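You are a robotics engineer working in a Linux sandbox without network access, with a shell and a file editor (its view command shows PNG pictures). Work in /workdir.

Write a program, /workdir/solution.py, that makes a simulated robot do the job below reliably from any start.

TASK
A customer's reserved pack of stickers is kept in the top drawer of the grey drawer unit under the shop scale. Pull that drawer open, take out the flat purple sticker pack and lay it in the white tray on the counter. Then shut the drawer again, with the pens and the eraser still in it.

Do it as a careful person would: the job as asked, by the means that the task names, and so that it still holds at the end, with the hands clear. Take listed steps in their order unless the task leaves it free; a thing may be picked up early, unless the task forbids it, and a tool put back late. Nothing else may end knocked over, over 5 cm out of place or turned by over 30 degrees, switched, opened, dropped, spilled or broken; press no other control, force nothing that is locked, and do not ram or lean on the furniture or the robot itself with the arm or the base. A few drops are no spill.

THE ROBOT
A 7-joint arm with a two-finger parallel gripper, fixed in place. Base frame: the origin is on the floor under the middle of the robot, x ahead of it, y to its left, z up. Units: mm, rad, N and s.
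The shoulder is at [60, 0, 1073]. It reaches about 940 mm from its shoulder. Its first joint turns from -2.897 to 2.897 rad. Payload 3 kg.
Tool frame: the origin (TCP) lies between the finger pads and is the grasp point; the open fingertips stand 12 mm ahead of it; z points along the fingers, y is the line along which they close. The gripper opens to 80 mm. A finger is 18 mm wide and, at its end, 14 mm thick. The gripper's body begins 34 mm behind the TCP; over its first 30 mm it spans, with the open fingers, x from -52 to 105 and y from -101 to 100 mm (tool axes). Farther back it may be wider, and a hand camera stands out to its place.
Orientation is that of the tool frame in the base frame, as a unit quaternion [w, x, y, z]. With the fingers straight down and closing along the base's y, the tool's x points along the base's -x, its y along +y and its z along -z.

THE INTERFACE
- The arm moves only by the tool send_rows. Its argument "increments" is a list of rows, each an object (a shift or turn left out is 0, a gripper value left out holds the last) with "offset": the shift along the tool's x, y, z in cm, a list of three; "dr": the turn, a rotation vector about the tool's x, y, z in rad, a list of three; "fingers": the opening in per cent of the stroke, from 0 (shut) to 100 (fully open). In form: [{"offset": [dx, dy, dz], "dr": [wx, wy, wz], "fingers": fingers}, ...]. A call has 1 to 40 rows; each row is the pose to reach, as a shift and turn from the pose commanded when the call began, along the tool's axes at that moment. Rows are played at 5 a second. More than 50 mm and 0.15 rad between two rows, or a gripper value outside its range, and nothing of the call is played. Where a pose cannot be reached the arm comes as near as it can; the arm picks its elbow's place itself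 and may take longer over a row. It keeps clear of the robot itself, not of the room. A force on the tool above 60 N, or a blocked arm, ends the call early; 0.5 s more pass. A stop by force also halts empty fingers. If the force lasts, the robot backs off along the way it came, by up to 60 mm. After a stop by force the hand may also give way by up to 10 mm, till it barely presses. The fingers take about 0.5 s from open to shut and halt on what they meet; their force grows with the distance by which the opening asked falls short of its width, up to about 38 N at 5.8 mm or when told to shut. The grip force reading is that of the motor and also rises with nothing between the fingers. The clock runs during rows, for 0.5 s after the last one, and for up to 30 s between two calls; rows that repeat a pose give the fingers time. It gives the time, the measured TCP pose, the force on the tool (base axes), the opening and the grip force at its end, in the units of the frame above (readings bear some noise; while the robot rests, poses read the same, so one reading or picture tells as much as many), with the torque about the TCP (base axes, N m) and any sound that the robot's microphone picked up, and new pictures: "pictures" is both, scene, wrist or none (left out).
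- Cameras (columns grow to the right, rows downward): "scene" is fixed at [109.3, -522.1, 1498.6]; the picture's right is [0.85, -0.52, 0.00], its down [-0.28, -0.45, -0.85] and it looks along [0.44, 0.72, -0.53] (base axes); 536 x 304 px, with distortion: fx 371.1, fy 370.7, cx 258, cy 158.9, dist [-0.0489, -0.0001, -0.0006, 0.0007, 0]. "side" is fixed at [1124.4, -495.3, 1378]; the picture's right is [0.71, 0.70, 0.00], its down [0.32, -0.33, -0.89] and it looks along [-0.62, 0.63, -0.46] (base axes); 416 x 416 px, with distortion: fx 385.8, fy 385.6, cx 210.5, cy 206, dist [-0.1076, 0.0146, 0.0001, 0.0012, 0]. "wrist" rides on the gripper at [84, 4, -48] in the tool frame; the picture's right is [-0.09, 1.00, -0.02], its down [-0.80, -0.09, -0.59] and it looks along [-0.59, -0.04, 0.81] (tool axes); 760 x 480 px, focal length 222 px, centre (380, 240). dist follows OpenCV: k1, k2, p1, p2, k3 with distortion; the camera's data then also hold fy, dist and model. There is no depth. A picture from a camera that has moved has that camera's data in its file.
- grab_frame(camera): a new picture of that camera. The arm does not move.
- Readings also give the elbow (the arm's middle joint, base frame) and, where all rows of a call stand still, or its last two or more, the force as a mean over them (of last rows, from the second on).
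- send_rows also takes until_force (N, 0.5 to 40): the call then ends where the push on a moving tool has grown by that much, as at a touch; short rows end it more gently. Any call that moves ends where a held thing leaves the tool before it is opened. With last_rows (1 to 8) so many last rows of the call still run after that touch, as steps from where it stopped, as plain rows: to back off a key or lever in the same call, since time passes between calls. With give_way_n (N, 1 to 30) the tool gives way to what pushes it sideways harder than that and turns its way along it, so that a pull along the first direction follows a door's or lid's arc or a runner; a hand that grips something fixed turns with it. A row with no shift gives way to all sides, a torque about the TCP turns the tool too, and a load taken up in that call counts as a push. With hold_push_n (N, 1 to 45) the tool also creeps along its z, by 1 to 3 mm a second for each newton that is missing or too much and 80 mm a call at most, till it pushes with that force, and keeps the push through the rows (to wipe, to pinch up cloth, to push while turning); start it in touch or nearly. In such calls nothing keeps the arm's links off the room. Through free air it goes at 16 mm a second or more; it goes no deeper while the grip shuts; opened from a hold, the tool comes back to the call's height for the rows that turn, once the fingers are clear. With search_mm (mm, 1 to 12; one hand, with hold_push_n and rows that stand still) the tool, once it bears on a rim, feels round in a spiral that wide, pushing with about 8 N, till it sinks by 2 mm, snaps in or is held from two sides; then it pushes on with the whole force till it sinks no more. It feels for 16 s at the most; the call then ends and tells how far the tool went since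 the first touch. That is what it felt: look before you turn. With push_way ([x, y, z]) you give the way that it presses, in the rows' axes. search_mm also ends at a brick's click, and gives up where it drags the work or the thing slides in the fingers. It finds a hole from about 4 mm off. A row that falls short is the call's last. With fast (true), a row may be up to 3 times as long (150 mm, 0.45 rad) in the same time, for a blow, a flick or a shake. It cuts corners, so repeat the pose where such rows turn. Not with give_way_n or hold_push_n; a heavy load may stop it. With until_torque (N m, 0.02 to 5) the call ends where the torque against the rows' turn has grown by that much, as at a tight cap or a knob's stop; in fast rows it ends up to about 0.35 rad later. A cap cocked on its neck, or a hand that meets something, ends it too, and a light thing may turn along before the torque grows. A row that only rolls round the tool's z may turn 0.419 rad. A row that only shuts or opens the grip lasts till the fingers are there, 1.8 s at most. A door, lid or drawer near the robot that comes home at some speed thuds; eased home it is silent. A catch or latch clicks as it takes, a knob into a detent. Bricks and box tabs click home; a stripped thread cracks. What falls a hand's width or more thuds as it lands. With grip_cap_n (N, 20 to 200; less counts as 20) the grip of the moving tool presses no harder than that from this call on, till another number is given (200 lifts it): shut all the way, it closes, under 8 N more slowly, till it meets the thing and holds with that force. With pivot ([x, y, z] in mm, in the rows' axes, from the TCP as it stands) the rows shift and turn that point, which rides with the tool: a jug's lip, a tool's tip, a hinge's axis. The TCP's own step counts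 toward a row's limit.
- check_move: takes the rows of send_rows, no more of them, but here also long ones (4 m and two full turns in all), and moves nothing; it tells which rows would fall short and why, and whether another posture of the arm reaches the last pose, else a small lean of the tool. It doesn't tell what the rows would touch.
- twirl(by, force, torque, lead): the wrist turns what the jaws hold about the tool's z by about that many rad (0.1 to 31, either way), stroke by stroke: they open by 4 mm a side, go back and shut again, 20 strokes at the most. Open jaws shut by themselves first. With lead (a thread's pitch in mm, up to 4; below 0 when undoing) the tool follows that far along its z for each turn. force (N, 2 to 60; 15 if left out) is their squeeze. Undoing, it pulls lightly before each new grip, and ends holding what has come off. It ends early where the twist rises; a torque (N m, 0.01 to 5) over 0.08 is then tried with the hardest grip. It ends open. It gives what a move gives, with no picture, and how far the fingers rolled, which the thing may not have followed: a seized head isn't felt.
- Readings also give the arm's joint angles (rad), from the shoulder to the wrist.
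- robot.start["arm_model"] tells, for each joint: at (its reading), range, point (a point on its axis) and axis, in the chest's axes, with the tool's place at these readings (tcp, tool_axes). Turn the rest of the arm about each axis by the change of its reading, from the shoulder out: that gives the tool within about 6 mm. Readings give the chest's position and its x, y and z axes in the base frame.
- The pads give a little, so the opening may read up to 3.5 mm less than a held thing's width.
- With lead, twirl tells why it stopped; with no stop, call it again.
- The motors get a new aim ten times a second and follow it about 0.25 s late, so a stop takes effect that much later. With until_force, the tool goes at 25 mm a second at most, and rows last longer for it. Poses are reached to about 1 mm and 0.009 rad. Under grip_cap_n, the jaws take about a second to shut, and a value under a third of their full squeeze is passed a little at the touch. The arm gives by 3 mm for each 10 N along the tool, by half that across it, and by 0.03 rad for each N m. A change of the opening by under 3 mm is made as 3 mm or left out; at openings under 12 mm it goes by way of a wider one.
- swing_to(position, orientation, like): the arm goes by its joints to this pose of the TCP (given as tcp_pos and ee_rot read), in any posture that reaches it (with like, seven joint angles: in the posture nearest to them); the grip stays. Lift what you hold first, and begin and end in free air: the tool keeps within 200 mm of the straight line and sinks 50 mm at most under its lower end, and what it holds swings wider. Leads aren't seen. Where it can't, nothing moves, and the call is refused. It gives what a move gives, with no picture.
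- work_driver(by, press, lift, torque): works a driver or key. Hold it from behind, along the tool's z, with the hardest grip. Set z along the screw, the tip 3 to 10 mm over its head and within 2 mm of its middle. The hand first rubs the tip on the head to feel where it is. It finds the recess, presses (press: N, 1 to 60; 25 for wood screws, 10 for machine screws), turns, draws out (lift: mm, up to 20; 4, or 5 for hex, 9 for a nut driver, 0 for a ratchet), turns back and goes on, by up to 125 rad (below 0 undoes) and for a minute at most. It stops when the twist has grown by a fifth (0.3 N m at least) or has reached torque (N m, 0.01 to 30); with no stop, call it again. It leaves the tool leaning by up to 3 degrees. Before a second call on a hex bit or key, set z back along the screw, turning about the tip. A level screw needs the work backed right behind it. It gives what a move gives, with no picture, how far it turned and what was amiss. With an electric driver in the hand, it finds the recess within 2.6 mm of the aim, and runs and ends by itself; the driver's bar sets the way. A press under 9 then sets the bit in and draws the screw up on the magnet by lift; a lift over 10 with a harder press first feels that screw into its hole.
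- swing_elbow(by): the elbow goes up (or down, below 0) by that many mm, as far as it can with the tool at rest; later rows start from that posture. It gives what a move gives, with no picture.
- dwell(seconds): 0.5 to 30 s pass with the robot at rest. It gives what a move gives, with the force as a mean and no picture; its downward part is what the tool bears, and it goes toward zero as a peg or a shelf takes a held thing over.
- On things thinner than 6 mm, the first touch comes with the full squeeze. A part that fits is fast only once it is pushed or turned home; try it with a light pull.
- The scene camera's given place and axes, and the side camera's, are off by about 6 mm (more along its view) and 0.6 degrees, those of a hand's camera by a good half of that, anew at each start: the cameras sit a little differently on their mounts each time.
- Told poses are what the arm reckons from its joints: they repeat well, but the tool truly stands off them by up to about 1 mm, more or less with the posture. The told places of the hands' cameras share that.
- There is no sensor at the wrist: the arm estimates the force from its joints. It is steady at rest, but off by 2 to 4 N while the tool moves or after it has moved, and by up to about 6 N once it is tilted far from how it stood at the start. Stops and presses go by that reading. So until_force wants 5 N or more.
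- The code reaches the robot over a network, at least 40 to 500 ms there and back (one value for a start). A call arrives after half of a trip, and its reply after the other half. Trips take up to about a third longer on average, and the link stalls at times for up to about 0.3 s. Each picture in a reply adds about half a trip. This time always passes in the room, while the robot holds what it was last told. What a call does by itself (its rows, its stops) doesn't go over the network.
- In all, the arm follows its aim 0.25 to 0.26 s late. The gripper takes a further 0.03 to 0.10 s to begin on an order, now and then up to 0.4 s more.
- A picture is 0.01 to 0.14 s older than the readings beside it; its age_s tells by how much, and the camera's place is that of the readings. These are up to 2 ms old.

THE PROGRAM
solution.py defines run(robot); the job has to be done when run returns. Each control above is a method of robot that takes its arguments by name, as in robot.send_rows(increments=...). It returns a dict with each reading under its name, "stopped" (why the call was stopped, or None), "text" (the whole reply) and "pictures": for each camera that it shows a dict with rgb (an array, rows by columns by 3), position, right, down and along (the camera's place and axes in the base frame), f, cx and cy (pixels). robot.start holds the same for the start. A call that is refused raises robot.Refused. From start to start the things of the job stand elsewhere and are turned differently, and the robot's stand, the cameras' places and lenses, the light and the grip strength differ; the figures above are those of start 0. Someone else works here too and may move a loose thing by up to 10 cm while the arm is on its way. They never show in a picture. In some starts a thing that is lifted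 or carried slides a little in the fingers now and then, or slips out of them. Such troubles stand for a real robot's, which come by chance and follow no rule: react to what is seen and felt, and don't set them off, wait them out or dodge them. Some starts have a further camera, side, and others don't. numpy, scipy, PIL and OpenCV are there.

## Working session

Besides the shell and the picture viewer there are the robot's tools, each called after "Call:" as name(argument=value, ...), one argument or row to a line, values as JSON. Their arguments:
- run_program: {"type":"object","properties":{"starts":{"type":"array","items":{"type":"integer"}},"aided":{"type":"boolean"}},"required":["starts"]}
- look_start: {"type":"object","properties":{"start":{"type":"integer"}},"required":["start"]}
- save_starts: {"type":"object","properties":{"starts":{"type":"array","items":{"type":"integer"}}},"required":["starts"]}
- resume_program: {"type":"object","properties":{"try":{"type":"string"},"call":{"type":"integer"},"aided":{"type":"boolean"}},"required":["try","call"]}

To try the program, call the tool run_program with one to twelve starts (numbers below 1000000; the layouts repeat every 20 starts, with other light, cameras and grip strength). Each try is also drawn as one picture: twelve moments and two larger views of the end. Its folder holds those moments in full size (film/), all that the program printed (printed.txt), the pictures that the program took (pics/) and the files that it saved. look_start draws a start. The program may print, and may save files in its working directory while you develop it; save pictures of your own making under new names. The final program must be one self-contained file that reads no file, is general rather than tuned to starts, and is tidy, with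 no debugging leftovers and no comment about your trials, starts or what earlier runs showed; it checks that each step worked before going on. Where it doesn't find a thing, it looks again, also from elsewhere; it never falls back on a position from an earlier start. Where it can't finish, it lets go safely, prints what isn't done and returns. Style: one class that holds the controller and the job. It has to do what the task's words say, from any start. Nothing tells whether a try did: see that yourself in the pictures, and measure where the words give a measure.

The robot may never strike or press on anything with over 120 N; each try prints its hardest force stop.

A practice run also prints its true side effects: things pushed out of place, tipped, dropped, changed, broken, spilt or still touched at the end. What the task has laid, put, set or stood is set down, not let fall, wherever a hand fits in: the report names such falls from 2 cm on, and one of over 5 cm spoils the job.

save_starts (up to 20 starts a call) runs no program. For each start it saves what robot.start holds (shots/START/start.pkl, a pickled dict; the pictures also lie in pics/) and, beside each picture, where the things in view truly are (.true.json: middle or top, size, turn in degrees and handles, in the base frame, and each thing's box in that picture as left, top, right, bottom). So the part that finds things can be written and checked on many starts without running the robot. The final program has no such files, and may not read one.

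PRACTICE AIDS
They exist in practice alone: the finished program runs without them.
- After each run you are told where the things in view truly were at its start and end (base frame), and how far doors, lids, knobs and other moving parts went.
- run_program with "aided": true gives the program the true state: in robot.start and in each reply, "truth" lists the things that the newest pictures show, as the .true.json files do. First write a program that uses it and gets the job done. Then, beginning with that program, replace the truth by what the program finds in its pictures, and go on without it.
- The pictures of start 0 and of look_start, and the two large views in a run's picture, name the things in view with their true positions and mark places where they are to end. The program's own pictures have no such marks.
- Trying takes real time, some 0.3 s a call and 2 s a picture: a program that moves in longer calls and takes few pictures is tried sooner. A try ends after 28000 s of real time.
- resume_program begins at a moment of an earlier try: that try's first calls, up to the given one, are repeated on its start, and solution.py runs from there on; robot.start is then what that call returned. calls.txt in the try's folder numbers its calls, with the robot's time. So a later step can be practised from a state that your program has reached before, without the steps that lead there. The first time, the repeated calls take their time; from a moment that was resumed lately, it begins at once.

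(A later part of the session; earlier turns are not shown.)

View /workdir/v/p.png

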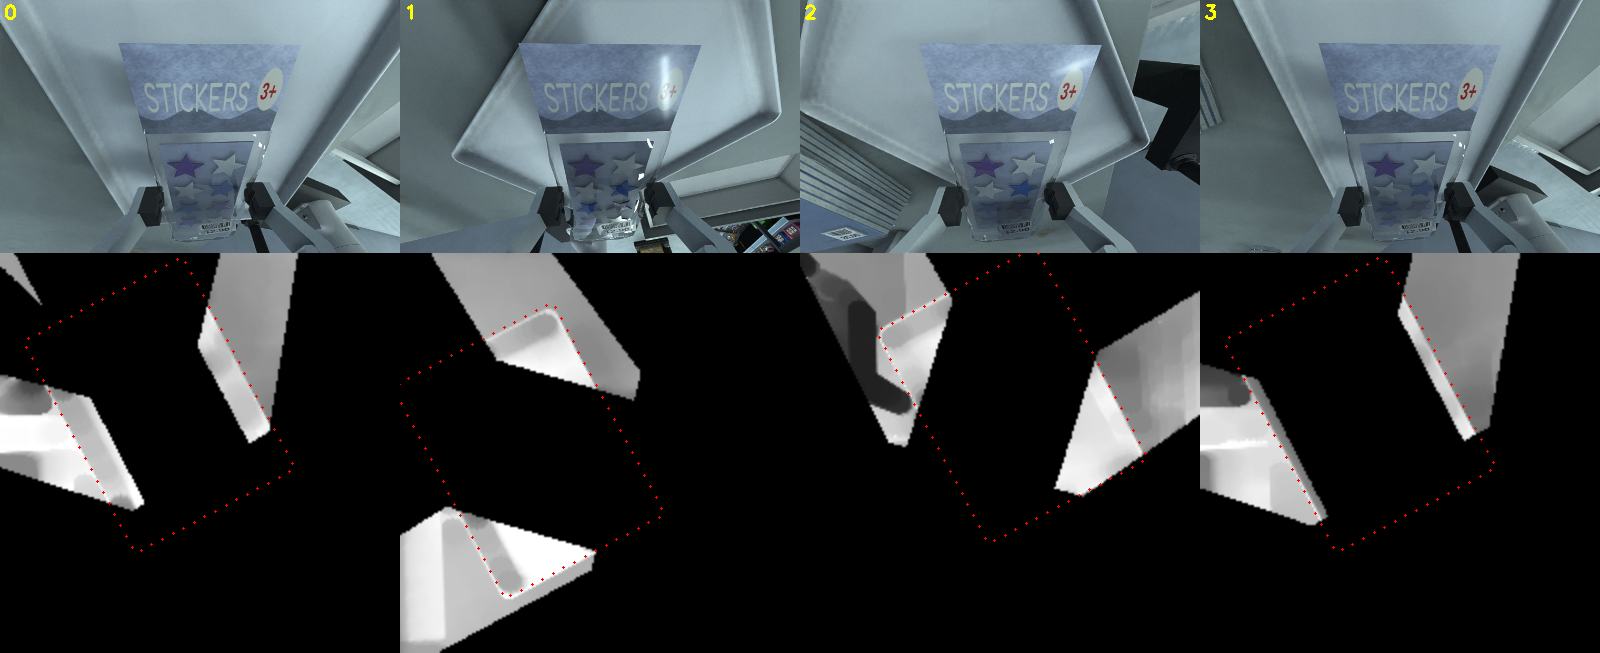

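```bash
cd /workdir && ls && wc -l core.py dev.py && sed -n 1,420p core.py
```

```text
an1.py
an2.py
an3.py
base.py
core.py
dev.py
e1.py
e2.py
e3.py
ev.py
fake.py
geo.py
kin.py
lg.sh
mc.py
mk.sh
mont.py
off.py
pics
runs
shots
solution.py
start0
t1.py
t2.py
t3.py
t4.py
t5.py
t6.py
t7.py
t8.py
truth.py
v
 1082 core.py
   87 dev.py
 1169 total
"""Open the top drawer, move the sticker pack to the white tray, and shut the drawer.

Lengths are in mm, angles in rad, forces in N. A "spot" is [x, y, z, heading] in the base
frame. The "unit frame" has its origin in the middle of the top handle when that drawer is
shut; its axes point out of the unit, along its front, and up.
"""

import itertools

import cv2
import numpy as np
from scipy.spatial.transform import Rotation

UP = np.array([0.0, 0.0, 1.0])
DISC = cv2.getStructuringElement(cv2.MORPH_ELLIPSE, (11, 11))

# The robot. Boxes are (low corner, high corner).
FINGERTIP = 12.0
PAD_FACE, PAD_DEPTH, PAD_END = 9.0, 9.5, 8.5   # the black pads, as the hand camera sees them
WRIST_BACK, WRIST_ASIDE = 207.0, 88.0          # from the TCP to the wrist's centre
WRIST_NEAR, WRIST_FAR = 245.0, 703.0           # its comfortable distance from the shoulder
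TWIST_LOW, TWIST_HIGH = -1.65, 3.2             # the hand's heading less its bearing
STAND_PLATE = ((-208, -138, 680), (155, 218, 742))
ROBOT_FOOT = ((-95, -95, 742), (60, 95, 890))
CAMERA_MAST = ((-195, 140, 742), (-135, 200, 1700))

# The drawer unit and the counter, in the unit frame.
BAR_THICK, GLINT_HEIGHT = 12.0, 3.0
PANEL_OUT, PANEL_IN, PANEL_HALF, PANEL_TOP = -38.0, -56.0, 298.0, 69.0
BOX_FRONT, BOX_HALF, BOX_TOP, BOX_FLOOR = -69.0, 250.0, 42.0, -36.0
COUNTER_EDGE, COUNTER_UNDER, COUNTER_TOP = -7.0, 70.0, 104.0
FULL_PULL = 445.0
HANDLE_HEIGHTS = np.arange(730.0, 871.0, 5.0)  # where a counter's top handle is sought

# The loose things.
PACK_HALF, PACK_THICK = np.array([80.0, 30.0]), 14.0
TRAY_HALF, TRAY_FLOOR_HALF, TRAY_RIM = np.array([150.0, 113.0]), np.array([142.0, 105.0]), 18.0

STAND_OFF = 45.0     # from a hold on the drawer to free air
HOVER = 130.0        # height of the TCP over the pack's bed for a close look


def rotation(vector):
    return Rotation.from_rotvec(vector).as_matrix()


def rotvec(matrix):
    return Rotation.from_matrix(matrix).as_rotvec()


def length(vector):
    return np.linalg.norm(vector, axis=-1)


def level(heading):
    """The level unit vector with that heading."""
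    return np.stack([np.cos(heading), np.sin(heading), np.zeros_like(heading)], axis=-1)


def heading_of(vector):
    return np.arctan2(vector[..., 1], vector[..., 0])


def downward(heading, tilt=0.0):
    """Tool axes with the fingers down and leaning to the heading, where the camera looks."""
    ahead, tilt = level(heading), np.asarray(tilt)[..., None]
    y = np.cross(UP, ahead)
    z = ahead * np.sin(tilt) - UP * np.cos(tilt)
    return np.stack([np.cross(y, z), y, z], axis=-1)


def grid(*axes):
    return np.stack(np.meshgrid(*axes, indexing="ij"), axis=-1).reshape(-1, len(axes)) * 1.0


def ticks(low, high, step):
    return np.linspace(low, high, int(np.ceil(abs(high - low) / step)) + 1)


def rings(half, offsets, step):
    """Points along the sides of a rectangle, once for each offset outward."""
    long, wide = [ticks(8 - size, size - 8, step) for size in half]
    points = []
    for a, b in np.add.outer(offsets, half):
        points += [grid(long * min(1, a / half[0]), [-b, b]), grid([-a, a], wide * min(1, b / half[1]))]
    return np.vstack(points)


def box_edges(low, high, step=22.0):
    """Points along the edges of a box."""
    points = grid(*[ticks(a, b, step) for a, b in zip(low, high)])
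    return points[(np.isclose(points, low) | np.isclose(points, high)).sum(axis=1) >= 2]


def box_gap(points, boxes):
    """Each point's distance to the nearest box, below zero inside one."""
    gap = np.full(points.shape[:-1], np.inf)
    for low, high in boxes:
        beyond = np.maximum(np.asarray(low) - points, points - np.asarray(high))
        gap = np.minimum(gap, length(np.maximum(beyond, 0)) + np.minimum(beyond.max(-1), 0))
    return gap


def laid_out(spots, points):
    """Where points of a flat pattern come to lie at each spot."""
    ahead = level(spots[:, 3])[:, None]
    return spots[:, None, :3] + points[:, :1] * ahead + points[:, 1:] * np.cross(UP, ahead)


def seen_from(spot, points):
    """Points in the level axes of a spot."""
    ahead = level(spot[3])
    return (points - spot[:3]) @ np.column_stack([ahead, np.cross(UP, ahead)])


def around(spot):
    """Spots at every heading within a hand's width of a spot."""
    shifts = ticks(-130, 130, 10)
    return spot + grid(shifts, shifts, [0], np.arange(-12, 12) * np.pi / 24)


def pack_rings(offsets):
    """Rings round the pack's two purple parts: the sheet of stickers and the header card."""
    return np.vstack([rings((54, 24.5), offsets, 5) - (18, 0),
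                      rings((17.5, 30), offsets, 5) + (62.5, 0)])


# A pattern: (picture layer, points where it is high, their partners where it is low, contrast).
BAR = ("glint", grid(np.r_[-96:0:8, 8:97:8], [0]), grid(np.r_[-104:-140:-3, 137:101:-3], [0]), 0.9)
PACK_ROUGH = ("purple", rings(PACK_HALF, [-16], 24), rings(PACK_HALF, [12], 24), 0.1)
PACK = ("purple", pack_rings([-2.5, -4.5]), pack_rings([2.5, 4.5]), 0.09)
TRAY_ROUGH = ("light", rings(TRAY_HALF, [-20, -45], 40), rings(TRAY_HALF, [14, 22], 40), 0.2)
TRAY = ("light", rings(TRAY_HALF, [-4, -8, -16, -30], 16), rings(TRAY_HALF, [4, 7, 10, 16], 16), 0.15)


class StickerJob:
    """The robot's controller and the job."""

    def __init__(self, robot):
        self.robot = robot
        self.random = np.random.default_rng(0)
        model = robot.start["arm_model"]
        chest = np.array(robot.start["chest position"])
        self.joint_zero = np.array(model["at"])
        self.joint_low, self.joint_high = np.array(model["range"]).T
        self.joint_points = np.array(model["point"]) + chest
        self.joint_axes = np.array(model["axis"]) / length(np.array(model["axis"]))[:, None]
        self.tcp_zero = np.array(model["tcp"]) + chest
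        self.tool_zero = np.array(model["tool_axes"]).T
        self.shoulder = self.joint_points[0]
        self.read(robot.start)

        self.lens = (robot.start["pictures"]["wrist"]["position"] - self.tcp) @ self.tool
        self.lens_readings = []
        self.hand = np.vstack([box_edges((-24, -101, -130), (24, 101, -34)),
                               box_edges((-56, -22, -90), (-34, 22, -42)),
                               box_edges(self.lens + (0, -22, -30), self.lens + (22, 22, 12))])

        self.home = None        # origin of the unit frame
        self.axes = None        # its axes, as rows
        self.opening = 0.0      # how far the drawer stands out
        self.tray = None        # spot of the tray's rim
        self.holding = None     # "drawer", "pack" or None
        self.misses = []        # where the fingers did not get down beside the pack

    # ------------------------------------------------------------------ the arm's model

    def forward(self, joints):
        """TCPs, tool axes, joint points and joint axes for many sets of joint angles."""
        turn = np.tile(np.eye(3), (len(joints), 1, 1))
        shift = np.zeros((len(joints), 3))
        points, axes = [], []
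        for point, axis, angle in zip(self.joint_points, self.joint_axes,
                                      (joints - self.joint_zero).T):
            points.append(turn @ point + shift)
            axes.append(turn @ axis)
            turn = turn @ rotation(np.outer(angle, axis))
            shift = points[-1] - turn @ point
        return (turn @ self.tcp_zero + shift, turn @ self.tool_zero,
                np.stack(points, axis=1), np.stack(axes, axis=1))

    def inverse(self, tcp, tool, joints, steps=8, ease=0):
        """Bend postures to a pose, easing off the joint limits for the first steps.

        Gives the postures and which of them reach the pose.
        """
        for step in range(steps):
            now, turned, points, axes = self.forward(joints)
            miss = np.hstack([(tcp - now) / 300, rotvec(tool @ turned.mT)])[..., None]
            jacobian = np.dstack([np.cross(axes, now[:, None] - points) / 300, axes]).mT
            back = jacobian.mT @ np.linalg.inv(jacobian @ jacobian.mT + 1e-3 * np.eye(6))
            wish = (np.exp((self.joint_low - joints) / 0.25)
                    - np.exp((joints - self.joint_high) / 0.25))[..., None] * 0.2 * (step < ease)
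            change = (wish + back @ (miss - jacobian @ wish))[..., 0]
            change /= np.maximum(1, np.abs(change).max(axis=1, keepdims=True) / 0.3)
            joints = np.clip(joints + change, self.joint_low, self.joint_high)
        return joints, length(miss[..., 0]) < 0.005

    def slack(self, joints):
        """How far each joint is from its nearer limit."""
        return np.minimum(joints - self.joint_low, self.joint_high - joints)

    def postures(self, tcp, tool):
        """Elbow-up postures that reach a pose, the most comfortable first."""
        bearing = heading_of(tcp - WRIST_BACK * tool[:, 2] - self.shoulder)
        seeds = [[bearing - 0.7 * lean, 0.3, lean, 2.0, roll, 1.0, twist] for lean, roll, twist
                 in itertools.product((-0.6, -0.3, 0, 0.3, 0.6), (-2, 0, 2), (-2.6, -0.8, 1.0))]
        joints, reached = self.inverse(tcp, tool, np.array(seeds), steps=36, ease=26)
        joints = joints[reached & (np.abs(joints[:, 2]) < 1.2) & (joints[:, 3] > 0.55)]
        strain = np.exp(-self.slack(joints) / 0.2).sum(axis=1) + 0.5 * joints[:, 2] ** 2
        return joints[np.argsort(strain + (joints[:, 5] < 0.1))]

    def twist(self, tcp, heading):
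        """A downward hand's heading less its bearing, within the turn that the wrist has."""
        low = (TWIST_LOW + TWIST_HIGH) / 2 - np.pi
        return (heading - heading_of(tcp - self.shoulder) - low) % (2 * np.pi) + low

    def within_reach(self, tcp, heading, tilt, rise):
        """Which downward poses are comfortable, also when lifted by rise."""
        z = downward(heading, tilt)[..., 2]
        twist = self.twist(tcp, heading)
        good = (twist > TWIST_LOW) & (twist < TWIST_HIGH)
        for height in (0, rise):
            span = tcp + height * UP - WRIST_BACK * z - self.shoulder
            along = (span * z).sum(axis=-1)
            wrist = np.hypot(length(np.cross(span, z)) - WRIST_ASIDE, along)
            good &= (wrist > WRIST_NEAR) & (wrist < WRIST_FAR)
        return good

    # ------------------------------------------------------------------ the room's model

    def to_unit(self, points):
        return (points - self.home) @ self.axes.T

    def from_unit(self, points):
        return self.home + np.asarray(points) @ self.axes

    def furniture(self, opening):
        """The counter and the drawer, as boxes in the unit frame."""
        front = opening + PANEL_IN
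        return [((-700, -1600, COUNTER_UNDER), (COUNTER_EDGE, 1600, COUNTER_TOP + TRAY_RIM)),
                ((-700, -1600, -900), (8, 1600, -100)),
                ((-700, -1600, -900), (8, -PANEL_HALF - 20, COUNTER_UNDER)),
                ((opening + PANEL_OUT, -102, -6), (opening + 6, 102, 6)),
                ((front, -PANEL_HALF, -72), (opening + PANEL_OUT, PANEL_HALF, PANEL_TOP)),
                ((opening + BOX_FRONT, -BOX_HALF, -60), (front, BOX_HALF, BOX_TOP)),
                ((-700, BOX_HALF, -60), (front, PANEL_HALF, BOX_TOP)),
                ((-700, -PANEL_HALF, -60), (front, -BOX_HALF, BOX_TOP)),
                ((-700, -BOX_HALF, -60), (front, BOX_HALF, BOX_FLOOR + 16))]

    def hand_gap(self, tcp, tool, opening):
        """The least distance from the hand's body to the furniture, for many poses."""
        points = self.to_unit(tcp[:, None] + self.hand @ tool.mT)
        return box_gap(points, self.furniture(opening)).min(axis=1)

    def arm_gaps(self, joints):
        """The arm's least distances to the robot itself and to the room, for many postures."""
        tcp, tool, points, axes = self.forward(joints)
        elbow, wrist, forearm = points[:, 3], points[:, 5], axes[:, 4]
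        balls = [(points[:, 2] - 120 * axes[:, 2], 65), (elbow - 55 * axes[:, 3], 65),
                 (elbow + 55 * axes[:, 3], 65), (wrist - 270 * forearm, 65),
                 (wrist - 130 * forearm + 65 * axes[:, 5], 50), (wrist + 75 * axes[:, 5], 55),
                 (wrist, 55)] + [(tcp - back * tool[..., 2], 50) for back in (140, 190, 240)]
        fingers = np.vstack([grid([-9, 9], [-1, 1], [z]) * (1, self.width / 2 + out, 1)
                             for out, z in ((0, FINGERTIP), (14, FINGERTIP), (0, -10), (26, -20))])
        skin = tcp[:, None] + np.vstack([self.hand, fingers]) @ tool.mT
        body = np.hstack([np.stack([centre for centre, _ in balls], axis=1), skin])
        radius = np.r_[[size for _, size in balls], np.zeros(skin.shape[1])]

        outer = body[:, 4:] - self.shoulder
        column = np.hypot(length(outer[..., :2]), np.maximum(outer[..., 2], 0)) - 80
        trunk = np.minimum(column, length(outer) - 135) - radius[4:]
        stand = box_gap(body, (STAND_PLATE, ROBOT_FOOT, CAMERA_MAST)) - radius
        if self.home is None:
            room = body[..., 2] - (HANDLE_HEIGHTS[-1] + 150)
        else:
            goods = [((-700, -1600, 0), (-60, 1600, 220)), ((-700, -1600, 0), (-390, 1600, 540))]
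            room = box_gap(self.to_unit(body), self.furniture(self.opening) + goods)
        return np.minimum(trunk.min(axis=1), stand.min(axis=1)), (room - radius).min(axis=1)

    def climb(self, score, best, spread, rounds=12, tries=150):
        """Improve a guess by ever smaller random steps; gives it and its score."""
        for number in range(rounds):
            guesses = best + self.random.normal(size=(tries, len(best))) * spread * 0.75 ** number
            guesses[0] = best
            scores = score(guesses)
            best = guesses[scores.argmax()]
        return best, scores.max()

    def route(self, goal):
        """Postures that lead to the goal clear of everything, or None."""
        ends = np.array([self.joints, goal])
        need = min(35.0, np.min(self.arm_gaps(ends)) - 4)
        share = np.linspace(0, 1, 15)[1:, None]

        def corners(vias):
            vias = np.clip(vias.reshape(-1, 2, 7), self.joint_low + 0.08, self.joint_high - 0.08)
            both = np.broadcast_to(ends, vias.shape)
            return np.hstack([both[:, :1], vias, both[:, 1:]])

        def shortfall(vias):
            path = corners(vias)
            dense = path[:, :-1, None] + np.diff(path, axis=1)[:, :, None] * share
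            gap = np.minimum(*self.arm_gaps(dense.reshape(-1, 7)))
            return np.maximum(need - gap, 0).reshape(len(path), -1)

        def merit(vias):
            way = length(np.diff(corners(vias), axis=1) * (2, 2, 2, 2, 1, 1, 0.5)).sum(axis=1)
            return -way - 0.2 * shortfall(vias).sum(axis=1)

        vias = np.linspace(*ends, 4)[1:3].ravel()
        if not shortfall(vias).any():
            return [goal]
        for spread in (0.25, 0.4, 0.6):
            vias, _ = self.climb(merit, vias, spread, rounds=6, tries=30)
            if shortfall(vias).max() < 2:
                return list(corners(vias)[0, 1:])
        return None

    # ------------------------------------------------------------------ moving

    def read(self, reply):
        """Keep a reply's readings; tells whether the call was stopped early."""
        self.tcp = np.array(reply["tcp_pos"])
        self.tool = Rotation.from_quat(np.roll(reply["ee_rot"], -1)).as_matrix()
        self.joints = np.array(reply["joint angles"])
        self.width = reply["width"]
        return bool(reply["stopped"])

    def follow(self, poses, width=None, **options):
        """Play poses as rows; tells whether a call was stopped early."""
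        grip = {} if width is None else {"fingers": width / 0.8}
        for first in range(0, len(poses), 40):
            rows = [{"offset": ((tcp - self.tcp) @ self.tool / 10).tolist(),
                     "dr": rotvec(self.tool.T @ tool).tolist(), **grip}
                    for tcp, tool in poses[first:first + 40]]
            if self.read(self.robot.send_rows(increments=rows, **options)):
                return True
        return False

    def glide(self, tcp, tool=None, step=5.0, **options):
        """Move in a straight line; tells whether the move was stopped early."""
        turn = rotvec((self.tool if tool is None else tool) @ self.tool.T)
        count = int(max(length(tcp - self.tcp) / step, length(turn) / 0.1)) + 1
        return self.follow([(self.tcp + (tcp - self.tcp) * part, rotation(turn * part) @ self.tool)
                            for part in np.arange(1, count + 1) / count], **options)

    def set_fingers(self, width, **options):
        self.follow([(self.tcp, self.tool)] * 3, width, **options)

    def swing(self, goal):
        """Go straight in joint space, in pieces short enough for the tool to keep its line."""
        tcps, tools, _, _ = self.forward(np.linspace(self.joints, goal, 9))
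        bow = length(tcps - np.linspace(tcps[0], tcps[-1], 9)).max()
        if bow > 80 or tcps[:, 2].min() < min(tcps[0, 2], tcps[-1, 2]) - 20:
            return self.swing((self.joints + goal) / 2) and self.swing(goal)
        orientation = np.roll(Rotation.from_matrix(tools[-1]).as_quat(), 1)
        try:
            stopped = self.read(self.robot.swing_to(
                position=tcps[-1].tolist(), orientation=orientation.tolist(), like=goal.tolist()))
        except self.robot.Refused:
            return False
        if stopped:
            raise RuntimeError("the arm met something on its way")
        return length(self.tcp - tcps[-1]) < 8 and np.abs(self.joints - goal).max() < 0.5

    def travel(self, postures):
        """Go through free air to the first of the postures that can be reached."""
        if len(postures):
            for goal in postures[np.minimum(*self.arm_gaps(postures)) > 8][:4]:
                route = self.route(goal)
                if route and all(self.swing(corner) for corner in route):
                    return True
        return False

    def rise_to(self, height):
        """Lift the tool to a height, drawing it in where the arm is stretched."""
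        if self.tcp[2] < height - 2:
            span = (self.tcp - self.shoulder) * (1, 1, 0)
            inward = span * min(0.0, 740 / length(span) - 1)
            self.glide(np.r_[self.tcp[:2], height] + inward, step=20)

    # ------------------------------------------------------------------ seeing

    def snap(self):
        """A hand-camera picture as layers of logarithms, blank where the hand hides the room."""
        shot = dict(self.robot.grab_frame(camera="wrist")["pictures"]["wrist"])
        shot.update(tcp=self.tcp, tool=self.tool,
                    axes=np.array([shot["right"], shot["down"], shot["along"]]))
        rgb = shot["rgb"].astype(np.float32)
        shot["light"] = np.log(cv2.GaussianBlur(rgb.mean(axis=2), (0, 0), 0.8) + 8)
        if self.width > 75:
            self.calibrate(shot)
        red, green, blue = np.log(cv2.GaussianBlur(rgb, (0, 0), 1.2) + 5).transpose(2, 0, 1)
        shot["purple"] = blue - (red + green) / 2
        shot["red"] = red - green
        shot["glint"] = cv2.morphologyEx(shot["light"], cv2.MORPH_TOPHAT, DISC)

        rays = self.rays(shot, np.dstack(np.indices(rgb.shape[:2])[::-1])) @ self.tool
        beside = self.lens + rays * self.lens[0] / np.maximum(-rays[..., :1], 1e-3)
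        outside = np.abs(beside[..., 1]) - self.width / 2
        hidden = (beside[..., 2] < -25) | (
            (beside[..., 2] < 19) & (outside > -8) & (outside < 32 - 0.6 * beside[..., 2]))
        if self.holding == "pack":
            below = self.lens + rays * (5 - self.lens[2]) / np.maximum(rays[..., 2:], 1e-3)
            hidden |= np.abs(below[..., 1]) < PACK_HALF[1] + 10
        for layer in ("light", "purple", "red", "glint"):
            shot[layer][hidden] = np.nan
        return shot

    def calibrate(self, shot):
        """Correct the camera's place on the hand by where it sees the open finger pads."""
        ys, zs = np.arange(-64, 64.1, 0.25), np.arange(-6, 20.1, 0.25)
        face = self.tcp + grid([PAD_FACE], ys, zs) @ self.tool.T
        view = self.sample(shot, "light", face.reshape(len(ys), len(zs), 3))
        seam = self.width / 2 + PAD_DEPTH
        across = np.gradient(view[:, np.abs(zs - 1) < 3].mean(axis=1))
        left, right = [ys[np.argmax(side * across * (np.abs(ys - side * seam) < 8))]
                       for side in (-1, 1)]
        on_pads = (np.abs(ys - left - 4) < 2) | (np.abs(ys - right + 4) < 2)
```

```bash
cd /workdir && sed -n 420,800p core.py
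```

```text
        on_pads = (np.abs(ys - left - 4) < 2) | (np.abs(ys - right + 4) < 2)
        end = zs[np.argmax(np.gradient(view[on_pads].mean(axis=0)) * (zs > 1))]
        seen = np.array([PAD_FACE, (left + right) / 2, end])
        lens = (PAD_FACE, 0, PAD_END) - (seen - self.lens) * 2 * seam / (right - left)
        if length(lens - self.lens) < 14:
            self.lens_readings.append(lens)
            self.lens = np.median(self.lens_readings, axis=0)

    def eye(self, shot):
        return shot["tcp"] + shot["tool"] @ self.lens

    @staticmethod
    def rays(shot, pixels):
        flat = (pixels - (shot["cx"], shot["cy"])) / shot["f"]
        return flat @ shot["axes"][:2] + shot["axes"][2]

    def sample(self, shot, layer, points):
        """A layer's values at rows of points in the room; NaN where they are out of sight."""
        view = ((points - self.eye(shot)) @ shot["axes"].T).astype(np.float32)
        scale = shot["f"] / np.maximum(view[..., 2], 1)
        return cv2.remap(shot[layer], view[..., 0] * scale + shot["cx"],
                         view[..., 1] * scale + shot["cy"], cv2.INTER_LINEAR,
                         borderMode=cv2.BORDER_CONSTANT, borderValue=np.nan)

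    def match(self, shots, pattern, spots, least=0.7):
        """How well a pattern fits at each spot, up to 1; least is the share to be in sight."""
        layer, high, low, contrast = pattern
        scores = []
        for first in range(0, len(spots), 8000):
            points = laid_out(spots[first:first + 8000], np.vstack([high, low]))
            steps = np.hstack([np.subtract(*np.hsplit(self.sample(shot, layer, points), 2))
                               for shot in shots])
            count = np.maximum(np.isfinite(steps).sum(axis=1), least * steps.shape[1])
            scores.append(np.nansum(np.clip(steps / contrast, -1, 1), axis=1) / count)
        return np.concatenate(scores)

    def peaks(self, shots, pattern, spots, count, least=0.7):
        """The few separate spots, among many, where a pattern fits best."""
        scores = self.match(shots, pattern, spots, least)
        found = []
        for _ in range(count):
            found.append(spots[scores.argmax()])
            scores[length(spots[:, :3] - found[-1][:3]) < 50] = -1
        return found

    def refine(self, shots, pattern, guesses, spread, least=0.7):
        """A pattern's best spot near each guess, with its score, the best first."""
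        fits = [self.climb(lambda spots: self.match(shots, pattern, spots, least), guess, spread)
                for guess in guesses]
        return sorted(fits, key=lambda fit: -fit[1])

    def look(self, eye, target, heading):
        """A list of one picture of the target from the eye's place; empty if out of reach."""
        sight = target - eye
        tool = downward(heading, np.arctan2(sight @ level(heading), -sight[2]) - 0.42)
        reached = self.travel(self.postures(eye - tool @ self.lens, tool))
        return [self.snap()] if reached else []

    def look_down(self, target, height, aside=0.0):
        """Look at a target from above, or from as near to that as the arm gets."""
        span = (target - self.shoulder) * (1, 1, 0)
        bearing = heading_of(span) + aside
        reach = np.clip(length(span) - 50, 340, 600)
        for radius in ticks(reach, 440, 55):
            eye = self.shoulder + level(bearing) * radius
            shots = self.look(np.r_[eye[:2], target[2] + height], target, bearing)
            if shots:
                return shots
        return []

    # ------------------------------------------------------------------ finding the things

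    def glints(self, shot):
        """Spots of handle bars that would explain the bright streaks of a picture."""
        mask = cv2.dilate((shot["glint"] > 0.22).astype(np.uint8), np.ones((3, 3)))
        eye, spots = self.eye(shot), [np.empty((0, 4))]
        for contour in cv2.findContours(mask, cv2.RETR_LIST, cv2.CHAIN_APPROX_NONE)[0]:
            pixels = contour[:, 0] * 1.0
            if len(pixels) < 40:
                continue
            middle = pixels.mean(axis=0)
            way = np.linalg.svd(pixels - middle, full_matrices=False)[2][0]
            run = (pixels - middle) @ way
            rays = self.rays(shot, middle + np.outer([run.min(), run.max()], way))
            if rays[:, 2].max() < -0.1:
                ends = eye + rays / rays[:, 2:] * (HANDLE_HEIGHTS - eye[2])[:, None, None]
                bar = ends[:, 1] - ends[:, 0]
                spots.append(np.c_[ends.mean(axis=1), heading_of(bar)][abs(length(bar) - 190) < 80])
        return np.vstack(spots)

    def handles_below(self, shots, top):
        """The two clearest bars under a handle: how far each is set back, and its score."""
        out = np.cross(level(top[3]), UP)
        steps = grid(ticks(-16, 220, 3), ticks(110, 470, 3))
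        spots = top - np.c_[steps[:, :1] * out + steps[:, 1:] * UP, np.zeros(len(steps))]
        scores = self.match(shots, BAR, spots)
        first = scores.argmax()
        apart = np.abs(steps - steps[first])
        second = np.where((apart[:, 0] < 20) & (apart[:, 1] > 90), scores, -1).argmax()
        return steps[[first, second], 0], scores[[first, second]]

    def top_handle(self, shots):
        """The spot of the uppermost of a stack of handles, or None."""
        seeds = np.vstack([self.glints(shot) for shot in shots])
        seeds = seeds[length(seeds[:, :3] - self.shoulder) < 1100]
        if not len(seeds):
            return None
        best, best_score = None, 0.0
        guesses = self.peaks(shots, BAR, seeds, 4)
        for spot, score in self.refine(shots, BAR, guesses, (10, 10, 8, 0.04)):
            if np.cross(level(spot[3]), UP) @ (self.shoulder - spot[:3]) < 0:
                spot[3] += np.pi
            if score > 0.35:
                below = self.handles_below(shots, spot)[1]
                if below.mean() > 0.2 and score + below.sum() > best_score:
                    best, best_score = spot, score + below.sum()
        return best

    def place_unit(self, shots, handle):
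        """Set the unit frame by the top handle and by the shut drawers below it."""
        side = level(handle[3])
        self.axes = np.array([np.cross(side, UP), side, UP])
        self.opening = max(0.0, self.handles_below(shots, handle)[0].mean())
        self.home = handle[:3] - self.axes[0] * self.opening - UP * GLINT_HEIGHT

    def find_unit(self):
        """Look round for the stack of drawer handles, then measure the top one from close by."""
        self.rise_to(self.shoulder[2] + 120)
        first = heading_of(self.tcp - self.shoulder)
        sense = -1 if first > 0 else 1
        shots, handle = [], None
        for number, turn in enumerate((0, 0.5, 1.0, 1.5, 2.0, -0.5, -1.0, -1.5, 0.25, 0.75, -0.25)):
            bearing = first + sense * turn
            eye = self.shoulder + level(bearing) * 330 + UP * (150 if number % 2 else 280)
            shots += self.look(eye, eye + level(bearing) * 300 - UP * 480, bearing)
            if len(shots) >= 3:
                handle = self.top_handle(shots[-3:])
                if handle is not None:
                    break
        else:
            raise RuntimeError("the drawer unit was not found")
        self.place_unit(shots[-3:], handle)

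        away = -np.sign(self.to_unit(self.shoulder)[1])
        close = []
        for out, aside, up in ((100, 0, 330), (170, 40, 240), (220, 20, 150), (140, 90, 300),
                               (200, -70, 200), (190, 130, 170)):
            eye = self.from_unit([self.opening + out, away * aside, up])
            close += self.look(eye, handle[:3] - 40 * UP, heading_of(-self.axes[0]))
            if len(close) >= 3:
                spot = self.top_handle(close)
                if spot is not None:
                    self.place_unit(close, spot)
                    return shots[-3:] + close[:1]
        raise RuntimeError("the top handle was not seen from close by")

    def update_opening(self, shots, spread):
        """Read off the handle how far the drawer stands out; tells whether it was seen."""
        openings = ticks(max(self.opening - spread, -10), self.opening + spread, 1)
        spots = np.c_[self.from_unit(grid(openings, [0], [GLINT_HEIGHT])),
                      np.full(len(openings), heading_of(self.axes[1]))]
        scores = self.match(shots, BAR, spots)
        seen = scores.max() > 0.35
        if seen and abs(openings[scores.argmax()] - self.opening) > 6:
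            self.opening = openings[scores.argmax()]
        return seen

    def spots_over(self, outs, sides, height, step, turns):
        """Spots all over a level patch of the unit frame that the arm could get near."""
        places = grid(ticks(*outs, step), ticks(*sides, step), [height], np.arange(turns))
        spots = np.c_[self.from_unit(places[:, :3]), places[:, 3] * np.pi / turns]
        return spots[length(spots[:, :3] - self.shoulder) < 1100]

    def plan_view(self, shot):
        """A picture as if taken straight down, with the shade inside the tray's rim filled in."""
        height = self.eye(shot)[2] - self.home[2] - COUNTER_TOP - TRAY_RIM
        steps = np.arange(-400, 401) * 2.5
        points = self.eye(shot) + grid(steps, steps, [-height])
        light = self.sample(shot, "light", points.reshape(len(steps), len(steps), 3))
        filled = cv2.morphologyEx(np.nan_to_num(light), cv2.MORPH_CLOSE, DISC)
        filled[np.isnan(light)] = np.nan
        return dict(shot, light=filled, f=float(height / 2.5), cx=400, cy=400,
                    axes=np.array([[0, 1, 0], [1, 0, 0], [0, 0, -1]]))

    def tray_in(self, shots):
        """Likely spots of the tray on the counter, the best first."""
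        spots = self.spots_over((-400, -30), (-1100, 1100), COUNTER_TOP + TRAY_RIM, 18, 18)
        fits = []
        for view in map(self.plan_view, shots):
            guesses = self.peaks([view], TRAY_ROUGH, spots, 2)
            fits += self.refine([view], TRAY, guesses, (10, 10, 0, 0.08))[:1]
        return [spot for spot, score in sorted(fits, key=lambda fit: -fit[1]) if score > 0.55]

    def refit_tray(self, shots, guess, least=0.7, need=0.75):
        """Find the tray within a hand's width of a guess; tells whether it is there."""
        if not shots:
            return False
        views = [self.plan_view(shot) for shot in shots]
        guesses = self.peaks(views, TRAY_ROUGH, around(guess), 3, least)
        spot, score = self.refine(views, TRAY, guesses, (8, 8, 0, 0.06), least)[0]
        if score > need:
            self.tray = spot
        return score > need

    def find_tray(self, shots):
        """Pick the tray out of the pictures at hand, or of new ones, and confirm it from above."""
        near = self.to_unit(self.shoulder)[1]
        for aside in (None, 0, -300, 300, -600, 600):
            if aside is not None:
                shots = self.look_down(self.from_unit([-150, near + aside, COUNTER_TOP]), 380)
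            for guess in self.tray_in(shots)[:2]:
                if self.refit_tray(self.look_down(guess[:3], 320), guess):
                    return
        raise RuntimeError("the tray was not found")

    def pack_in(self, shots, spots):
        """The pack's likeliest spot near the given ones, heading to its header, and its score."""
        if not shots or not len(spots):
            return None, 0.0
        guesses = [spot + np.r_[-4 * level(spot[3] + turn), turn]
                   for spot in self.peaks(shots, PACK_ROUGH, spots, 4) for turn in (0, np.pi)]
        return self.refine(shots, PACK, guesses, (5, 5, 0, 0.07))[0]

    def drawer_spots(self):
        return self.spots_over((max(self.opening - 520, -160), self.opening + BOX_FRONT - 25),
                               (25 - BOX_HALF, BOX_HALF - 25), BOX_FLOOR + PACK_THICK / 2, 10, 18)

    def counter_spots(self):
        """Spots on the counter between the drawer and the far side of the tray."""
        side = self.to_unit(self.tray[:3])[1]
        return self.spots_over((-350, 0), (min(side, 0) - 250, max(side, 0) + 250),
                               COUNTER_TOP + PACK_THICK / 2 + 2, 10, 18)

    def find_pack(self):
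        """Look for the pack in the drawer and on the counter, from several sides if need be."""
        middle = self.from_unit([(self.opening + BOX_FRONT) / 2, 0, BOX_FLOOR])
        halfway = (self.from_unit([-60, 0, COUNTER_TOP]) + self.tray[:3]) / 2
        views = [(middle, 380, self.drawer_spots), (halfway, 320, self.counter_spots),
                 (self.tray[:3], 320, self.counter_spots)]
        best, best_score = None, 0.4
        for aside, (target, height, spots) in itertools.product((0.0, -0.25, 0.25), views):
            shots = self.look_down(target, height, aside)
            if shots:
                self.update_opening(shots, 60)
            spot, score = self.pack_in(shots, spots())
            if score > 0.58:
                return spot
            if score > best_score:
                best, best_score = spot, score
        return best

    # ------------------------------------------------------------------ the drawer

    def holds(self, part):
        """Poses for holding the shut drawer by its "handle" or by the top of its "panel"."""
        out = self.axes[0]
        if part == "panel":
            return [(self.from_unit([(PANEL_OUT + PANEL_IN) / 2, side, PANEL_TOP - 6]),
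                     downward(heading_of(sense * out)))
                    for side in (0, 160, -160) for sense in (-1, 1)]
        z = -out * np.cos(0.24) - UP * np.sin(0.24)
        tool = np.column_stack([-self.axes[1], np.cross(self.axes[1], z), z])
        return [(self.from_unit([0, side, 0]) + 2 * z, tool) for side in (0, 52, -52)]

    def free_travel(self):
        """How far the drawer can come out before it nears the robot's stand."""
        plate = self.to_unit(box_edges(*STAND_PLATE, step=5))
        ahead = plate[np.abs(plate[:, 1]) < PANEL_HALF + 22, 0]
        return min(FULL_PULL, ahead.min(initial=np.inf) - PANEL_OUT - 25)

    def plan_slide(self, part, goal):
        """The hold that takes the drawer nearest to the goal: (opening reached, pose, postures)."""
        best = (self.opening, None, None)
        best_merit = -np.inf
        for tcp, tool in self.holds(part):
            back = -STAND_OFF * tool[:, 2]
            starts = self.postures(tcp + self.axes[0] * self.opening + back, tool)
            if not len(starts):
                continue

            def bend(joints, place):
                joints, reached = self.inverse(place, tool, joints, steps=6)
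                ease = np.minimum(self.slack(joints).min(axis=1), self.arm_gaps(joints)[0] / 200)
                return joints, np.where(reached & (joints[:, 3] > 0.7), ease, 0)

            joints, ease = bend(starts, tcp + self.axes[0] * self.opening + back)
            reached, comfort = np.full(len(starts), self.opening), np.zeros(len(starts))
            for opening in ticks(self.opening, goal, 15):
                joints, ease_here = bend(joints, tcp + self.axes[0] * opening)
                ease = np.minimum(ease, ease_here)
                leaving = np.minimum(ease, bend(joints, tcp + self.axes[0] * opening + back)[1])
                reached[leaving > 0.1] = opening
                comfort[leaving > 0.1] = leaving[leaving > 0.1]
            merit = (-np.abs(reached - goal) + 60 * np.minimum(comfort, 0.4)
                     - 20 * np.abs(starts[:, 2]) - 60 * (starts[:, 5] < 0.1))
            first = merit.argmax()
            if comfort[first] > 0 and merit[first] > best_merit + 3:
                order = np.argsort(-merit)
                best = (reached[first], (tcp, tool), starts[order[reached[order] == reached[first]]])
                best_merit = merit[first]
        return best

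    def take_hold(self, part, pose, postures):
        """Close the fingers on the handle or the panel; tells whether it is between them."""
        tcp, tool = pose
        self.set_fingers(50)
        if not self.travel(postures):
            raise RuntimeError(f"the drawer's {part} is out of reach")
        self.holding = "drawer"
        self.glide(tcp + self.axes[0] * self.opening, tool, until_force=10)
        self.set_fingers(0, grip_cap_n=200, give_way_n=4)
        thickness = BAR_THICK if part == "handle" else PANEL_OUT - PANEL_IN
        return abs(self.width - thickness) < 4

    def shift_drawer(self, goal, force):
        """Slide the held drawer along its runners; tells whether it was stopped on the way."""
        stopped = False
        for opening in ticks(self.opening, goal, 190)[1:]:
            before = self.tcp
            stopped = self.glide(self.tcp + self.axes[0] * (opening - self.opening),
                                 until_force=force, give_way_n=8)
            self.opening += (self.tcp - before) @ self.axes[0]
            if stopped:
                break
        return stopped

    def let_go(self):
        """Free the hand of whatever it holds and back it off."""
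        if self.holding == "drawer":
            self.set_fingers(50)
            self.glide(self.tcp - STAND_OFF * self.tool[:, 2], step=10)
        self.set_fingers(80)
        if self.holding == "pack":
            self.lift_clear()
        self.holding = None

    def recheck_drawer(self):
        """Look where the drawer stands; tells whether its handle was seen."""
        for aside in (0.0, -0.2, 0.2):
            shots = self.look_down(self.from_unit([self.opening + 40, 0, 0]), 380, aside)
            if shots and self.update_opening(shots, 150):
                return True
        return False

    def slide_drawer(self, part, goal):
        """Slide the drawer towards an opening, as far as the arm can take it by that part."""
        for _ in range(3):
            reach, pose, postures = self.plan_slide(part, goal)
            if pose is None or (abs(reach - self.opening) < 10 and reach != goal):
                return False
            held = self.take_hold(part, pose, postures)
            if held:
                if part == "handle":
                    self.home[2] += self.tcp[2] - pose[0][2]
                grip, start = self.width, self.tcp
                self.shift_drawer(max(reach, min(20.0, self.opening)), 40)
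                if reach == 0:
                    self.push_home()
                held = abs(self.width - grip) < 3
                if held and reach > 0:
                    self.align_unit(self.tcp - start)
            self.let_go()
            if held:
                return True
            self.recheck_drawer()
        raise RuntimeError(f"the fingers did not keep hold of the drawer's {part}")

    def align_unit(self, stroke):
        """Turn the unit frame to the way that the runners have led the hand."""
        if stroke @ self.axes[0] > 200:
            out = level(heading_of(stroke))
            self.axes = np.array([out, np.cross(UP, out), UP])

    def push_home(self):
        """Ease the held drawer against its stop, more firmly if it sticks short of it."""
        for force in (12, 22, 35):
            if self.shift_drawer(min(self.opening, 0) - 25, force) and self.opening < 10:
                return
        raise RuntimeError("the drawer did not go home")

    def open_drawer(self):
```

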